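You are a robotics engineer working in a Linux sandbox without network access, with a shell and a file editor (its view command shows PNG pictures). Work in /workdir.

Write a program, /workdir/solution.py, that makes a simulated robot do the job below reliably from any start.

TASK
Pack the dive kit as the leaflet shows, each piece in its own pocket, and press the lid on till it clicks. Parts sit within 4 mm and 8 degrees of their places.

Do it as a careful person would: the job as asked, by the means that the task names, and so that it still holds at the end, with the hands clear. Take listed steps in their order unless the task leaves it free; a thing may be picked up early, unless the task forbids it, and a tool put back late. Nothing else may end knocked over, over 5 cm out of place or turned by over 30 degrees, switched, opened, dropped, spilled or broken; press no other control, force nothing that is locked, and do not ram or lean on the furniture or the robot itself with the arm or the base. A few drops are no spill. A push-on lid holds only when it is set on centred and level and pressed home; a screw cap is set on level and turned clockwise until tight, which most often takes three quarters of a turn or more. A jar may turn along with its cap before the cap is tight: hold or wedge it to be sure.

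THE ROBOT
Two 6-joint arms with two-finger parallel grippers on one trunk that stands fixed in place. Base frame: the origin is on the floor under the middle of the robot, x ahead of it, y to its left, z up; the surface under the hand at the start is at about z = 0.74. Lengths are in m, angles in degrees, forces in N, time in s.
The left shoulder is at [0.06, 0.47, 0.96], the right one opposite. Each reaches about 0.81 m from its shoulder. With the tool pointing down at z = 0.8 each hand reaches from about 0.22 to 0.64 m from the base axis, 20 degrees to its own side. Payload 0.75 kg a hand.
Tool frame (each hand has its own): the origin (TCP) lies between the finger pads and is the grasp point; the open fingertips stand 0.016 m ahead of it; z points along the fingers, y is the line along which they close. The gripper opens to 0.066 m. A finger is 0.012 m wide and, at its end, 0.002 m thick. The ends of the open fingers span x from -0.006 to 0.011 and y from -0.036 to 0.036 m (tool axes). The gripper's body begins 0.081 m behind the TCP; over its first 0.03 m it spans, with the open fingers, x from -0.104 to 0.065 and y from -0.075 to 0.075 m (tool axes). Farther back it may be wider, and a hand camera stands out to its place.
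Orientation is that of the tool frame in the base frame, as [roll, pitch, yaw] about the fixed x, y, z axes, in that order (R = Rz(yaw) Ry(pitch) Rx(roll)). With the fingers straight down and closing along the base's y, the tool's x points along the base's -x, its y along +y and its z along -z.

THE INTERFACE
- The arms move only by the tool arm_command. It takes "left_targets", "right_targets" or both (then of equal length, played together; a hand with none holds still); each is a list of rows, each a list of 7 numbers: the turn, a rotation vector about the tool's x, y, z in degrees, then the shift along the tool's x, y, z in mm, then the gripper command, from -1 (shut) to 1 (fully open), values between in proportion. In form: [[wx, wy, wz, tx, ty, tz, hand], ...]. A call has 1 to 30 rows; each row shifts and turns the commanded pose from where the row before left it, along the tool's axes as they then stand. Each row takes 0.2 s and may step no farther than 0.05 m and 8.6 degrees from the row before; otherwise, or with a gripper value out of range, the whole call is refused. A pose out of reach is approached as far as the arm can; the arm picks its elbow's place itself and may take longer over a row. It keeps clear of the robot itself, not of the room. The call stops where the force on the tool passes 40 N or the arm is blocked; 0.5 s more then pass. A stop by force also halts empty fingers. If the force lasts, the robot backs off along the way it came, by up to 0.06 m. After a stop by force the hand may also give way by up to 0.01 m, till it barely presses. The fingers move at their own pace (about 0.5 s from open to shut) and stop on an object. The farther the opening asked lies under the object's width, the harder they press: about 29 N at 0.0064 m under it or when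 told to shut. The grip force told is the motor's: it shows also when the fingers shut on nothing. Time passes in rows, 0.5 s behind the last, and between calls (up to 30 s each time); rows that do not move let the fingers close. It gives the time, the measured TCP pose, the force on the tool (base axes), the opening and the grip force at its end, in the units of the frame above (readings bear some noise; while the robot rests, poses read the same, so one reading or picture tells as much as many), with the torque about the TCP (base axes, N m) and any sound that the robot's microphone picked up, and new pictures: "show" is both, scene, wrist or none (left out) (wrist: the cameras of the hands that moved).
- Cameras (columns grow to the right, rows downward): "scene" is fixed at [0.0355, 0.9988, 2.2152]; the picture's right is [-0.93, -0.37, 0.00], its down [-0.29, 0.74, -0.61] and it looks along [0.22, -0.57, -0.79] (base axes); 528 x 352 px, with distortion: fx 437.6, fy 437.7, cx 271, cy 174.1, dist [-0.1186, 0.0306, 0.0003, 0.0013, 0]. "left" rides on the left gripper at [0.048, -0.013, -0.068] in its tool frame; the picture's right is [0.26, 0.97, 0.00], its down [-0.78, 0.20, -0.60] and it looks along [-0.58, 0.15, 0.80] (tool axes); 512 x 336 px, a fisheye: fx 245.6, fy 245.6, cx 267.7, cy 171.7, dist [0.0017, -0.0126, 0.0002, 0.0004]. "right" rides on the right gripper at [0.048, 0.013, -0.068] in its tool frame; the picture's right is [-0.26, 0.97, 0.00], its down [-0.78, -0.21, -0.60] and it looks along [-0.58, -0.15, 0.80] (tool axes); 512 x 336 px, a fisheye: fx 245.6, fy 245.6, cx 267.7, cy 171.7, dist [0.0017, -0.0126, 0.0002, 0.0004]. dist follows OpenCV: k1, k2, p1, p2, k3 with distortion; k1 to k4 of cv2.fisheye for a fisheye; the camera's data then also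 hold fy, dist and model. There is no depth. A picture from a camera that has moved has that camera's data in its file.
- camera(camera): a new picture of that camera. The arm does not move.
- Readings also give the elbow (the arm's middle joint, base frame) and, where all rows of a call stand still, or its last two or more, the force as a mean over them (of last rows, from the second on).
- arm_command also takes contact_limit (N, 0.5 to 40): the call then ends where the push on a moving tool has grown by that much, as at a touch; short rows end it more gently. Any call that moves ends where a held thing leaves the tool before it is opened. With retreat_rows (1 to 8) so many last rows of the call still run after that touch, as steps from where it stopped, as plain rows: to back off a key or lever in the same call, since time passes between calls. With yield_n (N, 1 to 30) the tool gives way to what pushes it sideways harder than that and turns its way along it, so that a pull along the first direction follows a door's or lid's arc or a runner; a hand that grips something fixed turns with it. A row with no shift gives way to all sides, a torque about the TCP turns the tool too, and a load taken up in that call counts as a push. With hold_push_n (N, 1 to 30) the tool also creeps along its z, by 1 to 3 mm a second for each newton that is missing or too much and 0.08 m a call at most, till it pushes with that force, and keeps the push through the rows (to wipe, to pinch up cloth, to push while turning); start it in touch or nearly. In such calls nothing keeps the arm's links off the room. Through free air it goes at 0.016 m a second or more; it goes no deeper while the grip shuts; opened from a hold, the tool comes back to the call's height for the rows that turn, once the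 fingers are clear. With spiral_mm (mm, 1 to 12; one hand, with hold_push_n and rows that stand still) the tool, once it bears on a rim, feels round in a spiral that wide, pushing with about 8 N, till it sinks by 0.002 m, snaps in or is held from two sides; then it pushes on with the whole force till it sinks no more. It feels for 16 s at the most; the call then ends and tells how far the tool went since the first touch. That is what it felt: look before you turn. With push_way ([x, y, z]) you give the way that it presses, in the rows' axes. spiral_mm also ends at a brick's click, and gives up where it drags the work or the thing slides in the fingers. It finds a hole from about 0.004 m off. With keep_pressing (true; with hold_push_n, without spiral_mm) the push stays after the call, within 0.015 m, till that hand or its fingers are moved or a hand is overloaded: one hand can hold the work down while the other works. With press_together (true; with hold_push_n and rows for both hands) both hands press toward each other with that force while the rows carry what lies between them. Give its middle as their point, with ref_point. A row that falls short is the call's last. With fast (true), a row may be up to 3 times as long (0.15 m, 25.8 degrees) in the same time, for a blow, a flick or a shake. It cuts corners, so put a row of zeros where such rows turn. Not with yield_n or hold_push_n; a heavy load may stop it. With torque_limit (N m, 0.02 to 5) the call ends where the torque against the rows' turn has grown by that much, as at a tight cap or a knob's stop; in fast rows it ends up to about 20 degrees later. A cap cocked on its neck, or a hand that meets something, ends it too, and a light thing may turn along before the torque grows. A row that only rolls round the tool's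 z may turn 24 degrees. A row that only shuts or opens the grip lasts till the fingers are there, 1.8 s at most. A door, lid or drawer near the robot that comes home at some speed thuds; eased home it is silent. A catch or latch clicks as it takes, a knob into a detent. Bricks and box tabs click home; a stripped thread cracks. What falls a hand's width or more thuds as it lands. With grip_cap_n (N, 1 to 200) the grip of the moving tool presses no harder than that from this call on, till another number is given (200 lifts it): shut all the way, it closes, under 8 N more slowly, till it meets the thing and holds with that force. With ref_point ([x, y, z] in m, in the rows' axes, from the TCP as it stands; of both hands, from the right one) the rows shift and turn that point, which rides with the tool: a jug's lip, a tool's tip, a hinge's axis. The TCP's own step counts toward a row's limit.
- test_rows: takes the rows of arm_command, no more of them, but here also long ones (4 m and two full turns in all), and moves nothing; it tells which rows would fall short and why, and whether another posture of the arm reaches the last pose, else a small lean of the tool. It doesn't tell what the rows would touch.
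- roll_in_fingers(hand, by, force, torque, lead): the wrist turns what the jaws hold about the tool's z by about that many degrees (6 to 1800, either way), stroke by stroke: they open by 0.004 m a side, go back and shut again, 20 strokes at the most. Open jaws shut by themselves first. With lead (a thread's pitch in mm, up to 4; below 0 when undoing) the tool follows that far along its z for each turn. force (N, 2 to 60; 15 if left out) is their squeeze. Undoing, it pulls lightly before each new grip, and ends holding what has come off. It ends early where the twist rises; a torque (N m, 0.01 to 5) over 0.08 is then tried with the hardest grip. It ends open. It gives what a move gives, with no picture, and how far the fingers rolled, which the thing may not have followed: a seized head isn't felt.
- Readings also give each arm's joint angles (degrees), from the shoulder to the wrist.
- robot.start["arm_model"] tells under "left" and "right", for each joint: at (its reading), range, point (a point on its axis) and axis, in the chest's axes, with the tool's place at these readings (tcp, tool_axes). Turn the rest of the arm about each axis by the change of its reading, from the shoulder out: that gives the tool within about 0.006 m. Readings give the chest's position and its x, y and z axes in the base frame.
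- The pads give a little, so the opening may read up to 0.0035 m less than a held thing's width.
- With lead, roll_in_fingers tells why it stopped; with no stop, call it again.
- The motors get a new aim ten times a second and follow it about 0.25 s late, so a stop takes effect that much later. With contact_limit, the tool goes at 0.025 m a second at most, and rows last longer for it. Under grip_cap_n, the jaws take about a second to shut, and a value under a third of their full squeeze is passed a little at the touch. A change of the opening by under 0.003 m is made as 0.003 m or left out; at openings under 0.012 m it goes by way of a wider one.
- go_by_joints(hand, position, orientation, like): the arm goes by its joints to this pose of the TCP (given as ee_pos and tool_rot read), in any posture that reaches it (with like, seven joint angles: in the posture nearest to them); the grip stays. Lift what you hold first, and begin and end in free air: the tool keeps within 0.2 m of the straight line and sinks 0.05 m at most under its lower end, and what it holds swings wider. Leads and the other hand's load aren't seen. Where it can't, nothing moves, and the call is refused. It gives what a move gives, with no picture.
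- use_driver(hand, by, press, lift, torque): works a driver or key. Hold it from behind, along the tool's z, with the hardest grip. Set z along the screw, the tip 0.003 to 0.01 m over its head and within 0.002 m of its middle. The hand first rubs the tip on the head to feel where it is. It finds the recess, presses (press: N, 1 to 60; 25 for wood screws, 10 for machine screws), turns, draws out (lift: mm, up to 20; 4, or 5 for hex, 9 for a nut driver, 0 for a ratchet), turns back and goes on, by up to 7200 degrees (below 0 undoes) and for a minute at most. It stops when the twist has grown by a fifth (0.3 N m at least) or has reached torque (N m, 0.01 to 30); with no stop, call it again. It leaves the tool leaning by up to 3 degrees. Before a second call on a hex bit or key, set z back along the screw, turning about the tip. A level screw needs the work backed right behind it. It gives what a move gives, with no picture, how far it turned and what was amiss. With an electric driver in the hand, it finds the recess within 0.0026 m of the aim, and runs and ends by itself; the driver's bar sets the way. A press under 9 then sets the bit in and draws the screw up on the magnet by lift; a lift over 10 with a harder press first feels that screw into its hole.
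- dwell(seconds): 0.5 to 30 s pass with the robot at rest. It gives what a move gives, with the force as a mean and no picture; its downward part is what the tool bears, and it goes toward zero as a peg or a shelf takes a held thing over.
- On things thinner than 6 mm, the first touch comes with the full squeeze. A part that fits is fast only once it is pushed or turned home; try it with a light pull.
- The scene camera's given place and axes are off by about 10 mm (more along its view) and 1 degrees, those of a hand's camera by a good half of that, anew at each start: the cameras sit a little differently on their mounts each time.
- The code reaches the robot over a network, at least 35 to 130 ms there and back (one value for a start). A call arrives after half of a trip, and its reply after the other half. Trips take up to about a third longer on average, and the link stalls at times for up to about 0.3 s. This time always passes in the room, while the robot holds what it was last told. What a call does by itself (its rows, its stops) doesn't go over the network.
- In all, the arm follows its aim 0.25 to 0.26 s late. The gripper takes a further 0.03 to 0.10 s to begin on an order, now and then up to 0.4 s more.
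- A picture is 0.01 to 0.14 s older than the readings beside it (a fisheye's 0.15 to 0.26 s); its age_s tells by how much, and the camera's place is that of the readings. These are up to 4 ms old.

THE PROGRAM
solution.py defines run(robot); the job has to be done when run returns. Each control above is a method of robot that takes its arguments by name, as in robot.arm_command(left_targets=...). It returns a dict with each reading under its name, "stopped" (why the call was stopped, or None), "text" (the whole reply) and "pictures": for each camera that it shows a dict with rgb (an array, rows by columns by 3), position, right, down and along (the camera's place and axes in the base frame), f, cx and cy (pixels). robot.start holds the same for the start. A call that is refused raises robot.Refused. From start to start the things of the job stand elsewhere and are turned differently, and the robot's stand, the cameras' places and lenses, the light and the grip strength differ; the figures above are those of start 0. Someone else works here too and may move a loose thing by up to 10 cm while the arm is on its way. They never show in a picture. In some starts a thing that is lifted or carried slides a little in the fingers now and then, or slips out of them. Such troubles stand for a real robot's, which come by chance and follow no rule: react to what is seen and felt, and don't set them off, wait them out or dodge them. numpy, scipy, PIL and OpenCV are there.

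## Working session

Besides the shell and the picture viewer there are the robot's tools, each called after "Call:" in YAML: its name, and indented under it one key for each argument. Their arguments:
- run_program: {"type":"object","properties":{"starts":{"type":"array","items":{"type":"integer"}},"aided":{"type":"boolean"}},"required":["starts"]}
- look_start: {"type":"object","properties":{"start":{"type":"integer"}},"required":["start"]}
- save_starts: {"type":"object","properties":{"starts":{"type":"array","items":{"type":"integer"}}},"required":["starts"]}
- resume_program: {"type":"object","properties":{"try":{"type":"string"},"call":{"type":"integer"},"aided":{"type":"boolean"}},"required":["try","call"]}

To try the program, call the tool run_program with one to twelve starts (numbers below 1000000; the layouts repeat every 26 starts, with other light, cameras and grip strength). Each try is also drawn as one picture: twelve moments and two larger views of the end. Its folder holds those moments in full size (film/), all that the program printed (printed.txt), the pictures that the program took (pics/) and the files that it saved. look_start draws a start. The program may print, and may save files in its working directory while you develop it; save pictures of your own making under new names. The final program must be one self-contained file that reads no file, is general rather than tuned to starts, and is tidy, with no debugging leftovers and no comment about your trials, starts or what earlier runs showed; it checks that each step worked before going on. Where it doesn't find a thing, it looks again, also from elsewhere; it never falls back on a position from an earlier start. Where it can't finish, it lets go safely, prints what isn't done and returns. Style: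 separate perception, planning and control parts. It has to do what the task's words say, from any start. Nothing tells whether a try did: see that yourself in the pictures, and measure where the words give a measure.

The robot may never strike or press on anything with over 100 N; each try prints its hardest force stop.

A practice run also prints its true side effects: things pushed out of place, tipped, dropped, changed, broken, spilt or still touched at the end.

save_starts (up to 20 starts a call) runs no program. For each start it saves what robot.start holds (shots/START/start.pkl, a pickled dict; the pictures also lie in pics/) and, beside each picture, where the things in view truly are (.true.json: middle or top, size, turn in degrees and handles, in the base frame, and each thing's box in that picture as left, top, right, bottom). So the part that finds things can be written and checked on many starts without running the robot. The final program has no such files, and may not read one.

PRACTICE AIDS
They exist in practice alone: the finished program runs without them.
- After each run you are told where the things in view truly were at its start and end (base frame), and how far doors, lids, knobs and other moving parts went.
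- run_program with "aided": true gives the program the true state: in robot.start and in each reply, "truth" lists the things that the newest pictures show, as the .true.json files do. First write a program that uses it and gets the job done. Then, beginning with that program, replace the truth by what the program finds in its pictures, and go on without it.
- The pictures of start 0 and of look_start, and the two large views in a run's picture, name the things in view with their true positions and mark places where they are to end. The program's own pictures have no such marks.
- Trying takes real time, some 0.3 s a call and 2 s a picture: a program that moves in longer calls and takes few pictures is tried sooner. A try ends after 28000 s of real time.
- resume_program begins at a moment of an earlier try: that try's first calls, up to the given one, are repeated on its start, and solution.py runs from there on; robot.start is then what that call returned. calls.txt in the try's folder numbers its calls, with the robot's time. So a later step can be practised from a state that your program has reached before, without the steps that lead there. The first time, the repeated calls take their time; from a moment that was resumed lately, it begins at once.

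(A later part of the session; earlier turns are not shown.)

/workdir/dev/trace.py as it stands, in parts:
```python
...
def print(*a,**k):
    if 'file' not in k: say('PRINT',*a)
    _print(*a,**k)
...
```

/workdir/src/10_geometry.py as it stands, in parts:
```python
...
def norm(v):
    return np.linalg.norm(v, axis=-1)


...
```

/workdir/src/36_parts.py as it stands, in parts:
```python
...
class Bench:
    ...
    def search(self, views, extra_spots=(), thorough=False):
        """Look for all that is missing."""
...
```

Call:
run_program:
  starts: [52,61,65,58]

```text
start 52: the program ran to its end; ended at 775 s after 530 calls; force stops 0; side effects: none; picture: runs/020_start52/film.png
truly, at the start (base frame, m): silver housing middle [0.61, -0.19, 0.768], turned -85.0 degrees; kit camera middle [0.65, -0.32, 0.763], turned 18.0 degrees; twin charger middle [0.64, -0.449, 0.762], turned 1.0 degrees; yellow float middle [0.389, -0.279, 0.762], turned -156.0 degrees; green dive light middle [0.315, -0.2, 0.76], turned -167.0 degrees; blue buckle middle [0.337, -0.359, 0.761], turned -178.0 degrees; blue buckle middle [0.553, -0.474, 0.758], turned 36.0 degrees; red filter middle [0.5, -0.21, 0.774], turned 0.0 degrees; purple filter middle [0.5, -0.24, 0.774], turned 0.0 degrees; orange filter middle [0.5, -0.18, 0.774], turned 0.0 degrees; white battery middle [0.583, -0.376, 0.765], turned -4.0 degrees; white battery middle [0.5, -0.315, 0.769], turned 0.0 degrees; white battery middle [0.5, -0.345, 0.769], turned 0.0 degrees; black knob screw middle [0.411, -0.587, 0.762], turned 22.0 degrees; black knob screw middle [0.482, -0.464, 0.761], turned 173.0 degrees; clear case lid middle [0.475, 0.325, 0.779], turned 1.0 degrees
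truly, at the end (base frame, m): silver housing middle [0.61, -0.19, 0.768], turned -85.0 degrees; kit camera middle [0.65, -0.32, 0.763], turned 18.0 degrees; twin charger middle [0.64, -0.449, 0.762], turned 1.0 degrees; yellow float middle [0.389, -0.279, 0.762], turned -156.0 degrees; green dive light middle [0.315, -0.2, 0.76], turned -167.0 degrees; blue buckle middle [0.337, -0.359, 0.761], turned -178.0 degrees; blue buckle middle [0.553, -0.474, 0.758], turned 36.0 degrees; red filter middle [0.5, -0.21, 0.774], turned 0.0 degrees; purple filter middle [0.5, -0.24, 0.774], turned 0.0 degrees; orange filter middle [0.5, -0.18, 0.774], turned 0.0 degrees; white battery middle [0.583, -0.376, 0.765], turned -4.0 degrees; white battery middle [0.497, 0.052, 0.786], turned 0.0 degrees; clear case lid middle [0.475, 0.325, 0.779], turned 1.0 degrees; orange kit case middle [0.51, 0.03, 0.768], turned -90.0 degrees; dive kit board middle [0.49, -0.02, 0.747], turned -90.0 degrees; slotted holder middle [0.5, -0.263, 0.756], turned -90.0 degrees
CRASH k_kit()
    ~~~~~~~~~~~~~~^^
  File "solution.py", line 2583, in <lambda>
    job.seats=[job.seats[i] for i in (13,10)]; job.packed=[None]*2; Job.check_kit=lambda j:1/0
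                                                                                           ~^~
ZeroDivisionError: division by zero

start 61: the program ran to its end; ended at 794 s after 543 calls; force stops 0; side effects: none; picture: runs/020_start61/film.png
truly, at the start (base frame, m): silver housing middle [0.694, -0.168, 0.768], turned 11.0 degrees; kit camera middle [0.625, -0.301, 0.763], turned 82.0 degrees; twin charger middle [0.505, -0.561, 0.754], turned 149.0 degrees; yellow float middle [0.407, 0.017, 0.762], turned 116.0 degrees; green dive light middle [0.446, -0.313, 0.763], turned 149.0 degrees; blue buckle middle [0.605, -0.499, 0.753], turned -165.0 degrees; blue buckle middle [0.393, -0.227, 0.761], turned 0.0 degrees; red filter middle [0.55, -0.21, 0.774], turned 0.0 degrees; purple filter middle [0.55, -0.24, 0.774], turned 0.0 degrees; orange filter middle [0.55, -0.18, 0.774], turned 0.0 degrees; white battery middle [0.725, -0.412, 0.745], turned 87.0 degrees; white battery middle [0.55, -0.315, 0.769], turned 0.0 degrees; white battery middle [0.55, -0.345, 0.769], turned 0.0 degrees; black knob screw middle [0.431, -0.391, 0.761], turned -64.0 degrees; black knob screw middle [0.782, -0.411, 0.749], turned -15.0 degrees; clear case lid middle [0.55, 0.308, 0.779], turned 0.0 degrees
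truly, at the end (base frame, m): silver housing middle [0.694, -0.168, 0.768], turned 11.0 degrees; kit camera middle [0.625, -0.301, 0.763], turned 82.0 degrees; twin charger middle [0.505, -0.561, 0.754], turned 149.0 degrees; yellow float middle [0.407, 0.017, 0.762], turned 116.0 degrees; green dive light middle [0.446, -0.313, 0.763], turned 149.0 degrees; blue buckle middle [0.605, -0.499, 0.753], turned -165.0 degrees; blue buckle middle [0.393, -0.227, 0.761], turned 0.0 degrees; red filter middle [0.55, -0.21, 0.774], turned -1.0 degrees; purple filter middle [0.549, -0.24, 0.774], turned -1.0 degrees; orange filter middle [0.55, -0.18, 0.774], turned -1.0 degrees; white battery middle [0.725, -0.412, 0.745], turned 87.0 degrees; white battery middle [0.545, 0.054, 0.786], turned 0.0 degrees; white battery middle [0.548, -0.345, 0.769], turned -1.0 degrees; black knob screw middle [0.431, -0.391, 0.761], turned -64.0 degrees; black knob screw middle [0.627, -0.087, 0.783], turned -169.0 degrees; clear case lid middle [0.55, 0.308, 0.779], turned 0.0 degrees
CRASH k_kit()
    ~~~~~~~~~~~~~~^^
  File "solution.py", line 2583, in <lambda>
    job.seats=[job.seats[i] for i in (13,10)]; job.packed=[None]*2; Job.check_kit=lambda j:1/0
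                                                                                           ~^~
ZeroDivisionError: division by zero

start 65: the program ran to its end; ended at 827 s after 598 calls; force stops 0; side effects: none; picture: runs/020_start65/film.png
truly, at the start (base frame, m): silver housing middle [0.575, -0.257, 0.768], turned -82.0 degrees; kit camera middle [0.635, -0.443, 0.76], turned -36.0 degrees; twin charger middle [0.481, -0.526, 0.759], turned 100.0 degrees; yellow float middle [0.319, -0.207, 0.762], turned -8.0 degrees; green dive light middle [0.327, -0.571, 0.755], turned -113.0 degrees; blue buckle middle [0.288, -0.358, 0.761], turned -105.0 degrees; blue buckle middle [0.719, -0.338, 0.753], turned -145.0 degrees; red filter middle [0.45, -0.26, 0.774], turned 0.0 degrees; purple filter middle [0.45, -0.29, 0.774], turned 0.0 degrees; orange filter middle [0.45, -0.23, 0.774], turned 0.0 degrees; white battery middle [0.567, -0.542, 0.756], turned -72.0 degrees; white battery middle [0.398, -0.359, 0.765], turned -31.0 degrees; white battery middle [0.43, -0.44, 0.765], turned 100.0 degrees; black knob screw middle [0.339, -0.439, 0.761], turned 2.0 degrees; black knob screw middle [0.316, -0.268, 0.761], turned -61.0 degrees; clear case lid middle [0.45, 0.258, 0.779], turned 0.0 degrees
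truly, at the end (base frame, m): silver housing middle [0.575, -0.257, 0.768], turned -82.0 degrees; kit camera middle [0.635, -0.443, 0.76], turned -36.0 degrees; twin charger middle [0.481, -0.526, 0.759], turned 100.0 degrees; yellow float middle [0.319, -0.207, 0.762], turned -8.0 degrees; green dive light middle [0.327, -0.571, 0.755], turned -113.0 degrees; blue buckle middle [0.288, -0.358, 0.761], turned -105.0 degrees; red filter middle [0.45, -0.26, 0.774], turned 0.0 degrees; purple filter middle [0.45, -0.29, 0.774], turned 0.0 degrees; orange filter middle [0.45, -0.23, 0.774], turned 0.0 degrees; white battery middle [0.567, -0.542, 0.756], turned -72.0 degrees; white battery middle [0.447, 0.002, 0.786], turned 1.0 degrees; white battery middle [0.43, -0.44, 0.765], turned 100.0 degrees; black knob screw middle [0.341, -0.439, 0.761], turned 2.0 degrees; black knob screw middle [0.528, -0.138, 0.783], turned -177.0 degrees; clear case lid middle [0.45, 0.258, 0.779], turned 0.0 degrees; orange kit case middle [0.461, -0.02, 0.768], turned -90.0 degrees
CRASH k_kit()
    ~~~~~~~~~~~~~~^^
  File "solution.py", line 2583, in <lambda>
    job.seats=[job.seats[i] for i in (13,10)]; job.packed=[None]*2; Job.check_kit=lambda j:1/0
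                                                                                           ~^~
ZeroDivisionError: division by zero

start 58: the program ran to its end; ended at 769 s after 544 calls; force stops 0; side effects: none; picture: runs/020_start58/film.png
truly, at the start (base frame, m): silver housing middle [0.669, -0.184, 0.766], turned -93.0 degrees; kit camera middle [0.336, -0.159, 0.763], turned 161.0 degrees; twin charger middle [0.624, -0.433, 0.762], turned -136.0 degrees; yellow float middle [0.362, -0.299, 0.762], turned -31.0 degrees; green dive light middle [0.437, -0.528, 0.755], turned -74.0 degrees; blue buckle middle [0.344, -0.547, 0.753], turned 37.0 degrees; blue buckle middle [0.645, -0.268, 0.761], turned -161.0 degrees; red filter middle [0.5, -0.21, 0.774], turned 0.0 degrees; purple filter middle [0.5, -0.24, 0.774], turned 0.0 degrees; orange filter middle [0.5, -0.18, 0.774], turned 0.0 degrees; white battery middle [0.551, -0.317, 0.765], turned 98.0 degrees; white battery middle [0.448, -0.328, 0.765], turned 134.0 degrees; white battery middle [0.5, -0.345, 0.769], turned 0.0 degrees; black knob screw middle [0.408, -0.191, 0.761], turned -112.0 degrees; black knob screw middle [0.567, -0.175, 0.761], turned 29.0 degrees; clear case lid middle [0.523, 0.341, 0.779], turned 179.0 degrees
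truly, at the end (base frame, m): silver housing middle [0.669, -0.184, 0.766], turned -93.0 degrees; kit camera middle [0.336, -0.159, 0.763], turned 161.0 degrees; twin charger middle [0.624, -0.433, 0.762], turned -136.0 degrees; yellow float middle [0.362, -0.299, 0.762], turned -31.0 degrees; green dive light middle [0.437, -0.528, 0.755], turned -74.0 degrees; blue buckle middle [0.344, -0.547, 0.753], turned 37.0 degrees; blue buckle middle [0.645, -0.268, 0.761], turned -161.0 degrees; red filter middle [0.5, -0.21, 0.774], turned 0.0 degrees; purple filter middle [0.5, -0.24, 0.774], turned 0.0 degrees; orange filter middle [0.5, -0.18, 0.774], turned 0.0 degrees; white battery middle [0.496, 0.051, 0.786], turned 0.0 degrees; white battery middle [0.448, -0.328, 0.765], turned 134.0 degrees; white battery middle [0.5, -0.345, 0.769], turned 0.0 degrees; black knob screw middle [0.408, -0.191, 0.761], turned -112.0 degrees; black knob screw middle [0.578, -0.088, 0.784], turned 167.0 degrees; clear case lid middle [0.523, 0.341, 0.779], turned 179.0 degrees
CRASH k_kit()
    ~~~~~~~~~~~~~~^^
  File "solution.py", line 2583, in <lambda>
    job.seats=[job.seats[i] for i in (13,10)]; job.packed=[None]*2; Job.check_kit=lambda j:1/0
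                                                                                           ~^~
ZeroDivisionError: division by zero
```

```bash
cd /workdir; python - <<'E'
import re,glob,numpy as np,collections
np.set_printoptions(precision=1,suppress=True)
tot=collections.defaultdict(list)
for f in sorted(glob.glob('runs/020*/trace.txt')):
    D=collections.defaultdict(list)
    for l in open(f):
        m=re.search(r'TRIAL (\w+) (\w) (\d) (\d+) \[(.*?)\] \[(.*?)\]',l)
        if m: r=(int(m[3]),int(m[4]),np.array(m[5].split(),float),np.array(m[6].split(),float)); D[m[1],m[2]].append(r); tot[m[1],m[2]].append(r)
    print(f[9:16],{k[0][:3]+k[1]:'%d/%d'%(sum(r[0] for r in v),len(v)) for k,v in D.items()})
for k,v in sorted(tot.items()):
    d=np.array([r[3]-r[2] for r in v]); print(k,'%d/%d'%(sum(r[0] for r in v),len(v)),'settle calls %.1f err %.2f h %.1f'%(np.mean([r[1] for r in v]),np.mean([np.linalg.norm(r[2][:2]) for r in v]),np.mean([r[2][2] for r in v])),'drift',d[:,:2].mean(0),d[:,:2].std(0),'miss drift',np.mean([x[:2] for x,r in zip(d,v) if not r[0]] or [[0,0]],0))
E
grep -v TRIAL runs/020_start52/trace.txt | sed -n '/== screw/,$p' | cut -c1-140 | head -40;  grep TRIAL runs/020_start65/trace.txt | head -24 | cut -c1-70
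```

```text
start52 {'scrA': '4/6', 'scrB': '1/6', 'scrC': '4/6', 'scrE': '2/6', 'batA': '5/6', 'batB': '4/6', 'batC': '2/6', 'batE': '3/6'}
start58 {'scrA': '2/6', 'scrB': '2/6', 'scrC': '3/6', 'scrE': '2/6', 'batA': '3/6', 'batB': '3/6', 'batC': '1/6', 'batE': '2/6'}
start61 {'scrA': '2/6', 'scrB': '1/6', 'scrC': '2/6', 'scrE': '1/6', 'batA': '5/6', 'batB': '4/6', 'batC': '5/6', 'batE': '6/6'}
start65 {'scrA': '1/6', 'scrB': '1/6', 'scrC': '0/6', 'scrE': '1/6', 'batA': '3/6', 'batB': '6/6', 'batC': '3/6', 'batE': '5/6'}
('battery', 'A') 16/24 settle calls 6.2 err 0.32 h -2.2 drift [-0.  -0.2] [1.2 0.8] miss drift [-1.1 -0.9]
('battery', 'B') 17/24 settle calls 6.1 err 0.46 h -1.7 drift [0.3 0.5] [1.2 1.1] miss drift [-1.2 -0.1]
('battery', 'C') 11/24 settle calls 6.1 err 0.46 h -2.0 drift [-0.3 -0.3] [1. 1.] miss drift [-1.1 -0.8]
('battery', 'E') 16/24 settle calls 7.1 err 0.50 h -1.7 drift [ 0.2 -0.1] [1.2 1.2] miss drift [-1.1 -1.2]
('screw', 'A') 9/24 settle calls 5.2 err 0.34 h -1.9 drift [-0.5 -0.5] [0.9 0.8] miss drift [-1.2 -0.8]
('screw', 'B') 5/24 settle calls 4.8 err 0.34 h -1.9 drift [-1.  -0.9] [1.1 0.8] miss drift [-1.4 -1.2]
('screw', 'C') 9/24 settle calls 5.7 err 0.35 h -1.5 drift [-0.8 -0.6] [1.3 0.8] miss drift [-1.6 -1.1]
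('screw', 'E') 6/24 settle calls 4.2 err 0.33 h -1.7 drift [-1.4 -0.9] [1.2 1. ] miss drift [-1.9 -1.3]
  45 == screw
  47   seen True 0.71 1s [495 -27 -27] -
  47   pick right w25 tilt35 margin25 tip [-0.  0. 18.] 
  49   confirm True -
  56     hand q0.81 shown0.88  w-1.1 [ 0.7  0.1  0.3 -0.4  0.4  0.7] -
  56   to [118  68  -5] tilt0/55
  58     hand q0.73 shown0.90  w-1.1 [-0.3  0.6  0.2 -0.2 -0.3  0.4] -
 246     insert False (0, 0, 0)
 246   to [118  68  -5] tilt0/55
 248     hand q0.81 shown0.86  w-1.1 [-0.1  0.3  0.2 -0.5 -0.3  0.7] -
 266     lower left 1.0 [-1.4 -1.1 -1.  -0.4  0.4 -0.2]
 270     insert True (0, 0, 0)
 273   seat screw 1 q0.69 shown0.45 off [-1.  -0.1  0.8] -
 276   seat screw 3 q0.71 shown0.62 off [-0.9  0.   0.6] -
 276   doubt -> True 0s -
 276   done cpu 5s clock 470 real 387
 276 == battery
 278   seen True 0.85 1s [345 -10 -19] -
 278   pick right w32 tilt40 margin29 tip [-0.   0.   9.5] 
 281   confirm True -
 288     hand q0.80 shown0.64  w-1.0 [ 0.2  0.   0.3  0.1 -0.2 -0.1] -
 288   to [-22 -14  -2] tilt0/40
 290     hand q0.88 shown0.61  w-1.0 [-0.1  0.  -0.2  0.1 -0.1 -0.2] -
 507     insert False (0, 0, 0)
 507   to [-22 -14  -2] tilt0/40
 509     hand q0.88 shown0.64  w-1.0 [ 0.6  0.   0.   0.1  0.9 -0.2] -
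 523     lower left 20.1 [ -1.5  -1.5 -20.1  -0.5   0.5   0.2]
 524 STOPPED stopped in row 2 (right hand): it sank and bears again, or is held from two sides; the commanded pose is now the measured one
 525     spiral the right tool went since the first touch: [-0.0029, -0.0057, -0.019] | stopped in row 2 (right hand): it sank and bears aga
 527     lower left 0.3 [-1.4  0.  -0.3 -0.1  0.4  0.2]
 527     insert True (0, 0, 0)
 530   seat battery 1 q0.91 shown0.89 off [0.8 0.1 1.5] -
 530   done cpu 7s clock 775 real 620
 530 Traceback (most recent call last):
  File "solution.py", line 2551, in run
    try: _run(REC)
         ~~~~^^^^^
  File "solution.py", line 2449, in run
    job.run()
    ~~~~~~~^^
  87 TRIAL screw A 0 1 [-0.3  0.2 -3.5] [-1.4 -1.8 -0.2]
  96 TRIAL screw B 0 7 [ 0.2 -0.5 -0.2] [ 0.1 -1.3 -0. ]
 104 TRIAL screw C 0 5 [ 0.2 -0.1 -1.5] [-0.1 -2.1  0.4]
 109 TRIAL screw E 0 2 [-0.   0.4 -2.2] [ 0.1 -1.3  0.1]
 121 TRIAL screw A 0 7 [-0.4 -0.  -1.1] [-1.2 -0.9  0. ]
 128 TRIAL screw B 0 3 [-0.4 -0.1 -1.6] [-1.3 -1.1  0.2]
 139 TRIAL screw C 0 7 [-0.4  0.3 -0.4] [-1.  -1.   0.2]
 144 TRIAL screw E 0 3 [-0.4  0.1 -2.3] [-0.7 -1.2  0.4]
 152 TRIAL screw A 0 4 [ 0.3 -0.1 -2.5] [-1.2 -0.5 -0. ]
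 162 TRIAL screw B 0 7 [ 0.2  0.4 -1.8] [ 0.1 -1.5  0.7]
 176 TRIAL screw C 0 11 [ 0.1  0.7 -1.9] [-1.  -0.6  0.4]
 189 TRIAL screw E 0 10 [ 0.  -0.2 -1.7] [-1.9 -1.2  0.1]
 199 TRIAL screw A 0 5 [-0.1 -0.2 -3.5] [-0.4 -0.8  0.6]
 210 TRIAL screw B 1 8 [-0.5 -0.3 -3.1] [ 0.4 -0.3  7.9]
 218 TRIAL screw C 0 5 [ 0.1 -0.  -0.5] [-0.6 -1.   0.6]
 227 TRIAL screw E 0 6 [ 0.5  0.2 -1.8] [-2.1 -0.8  0.5]
 235 TRIAL screw A 1 4 [-0.1 -0.2 -2.2] [ 0.6 -0.3  6.3]
 243 TRIAL screw B 0 5 [ 0.1 -0.2 -1.9] [-0.2 -0.7  0.6]
 250 TRIAL screw C 0 3 [ 0.   0.3 -0.7] [-1.3 -1.6  0.6]
 259 TRIAL screw E 1 5 [ 0.4  0.1 -1.2] [-0.1 -0.5  7. ]
 268 TRIAL screw A 0 5 [-0.3  0.4 -1.8] [-0.5 -1.2  0.4]
 274 TRIAL screw B 0 3 [-0.2 -0.  -1.9] [-1.5 -1.5  0.8]
 284 TRIAL screw C 0 6 [ 0.2 -0.2 -0.8] [-0.7 -1.7  0.8]
 296 TRIAL screw E 0 8 [-0.1  0.4 -2. ] [-1.3 -1.1  0.6]
```

```bash
cd /workdir; ls; wc -l src/*.py; cat dev/build.sh; ls runs | tail -12; df -h /workdir | tail -1
```

```text
__pycache__
alltrue.txt
dev
pics
runs
shots
solution.py
src
start0
view
    16 src/00_head.py
   173 src/10_geometry.py
   211 src/20_shapes.py
    57 src/22_gripper.py
   234 src/24_things.py
   286 src/30_vision.py
    94 src/34_calibration.py
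   357 src/36_parts.py
   122 src/40_motion.py
   267 src/44_grasping.py
   191 src/60_arm.py
   269 src/64_worker.py
   177 src/70_job.py
  2454 total
#!/bin/bash
# build.sh [extra files]: src + extras -> solution.py
cd /workdir; cat src/*.py "$@" > solution.py; python -m py_compile solution.py
017_start27
018_start17
018_start27
018_start6
019_start26
019_start32
019_start35
019_start39
020_start52
020_start58
020_start61
020_start65
/dev/vda        252G  3.7G   78G   5% /
```

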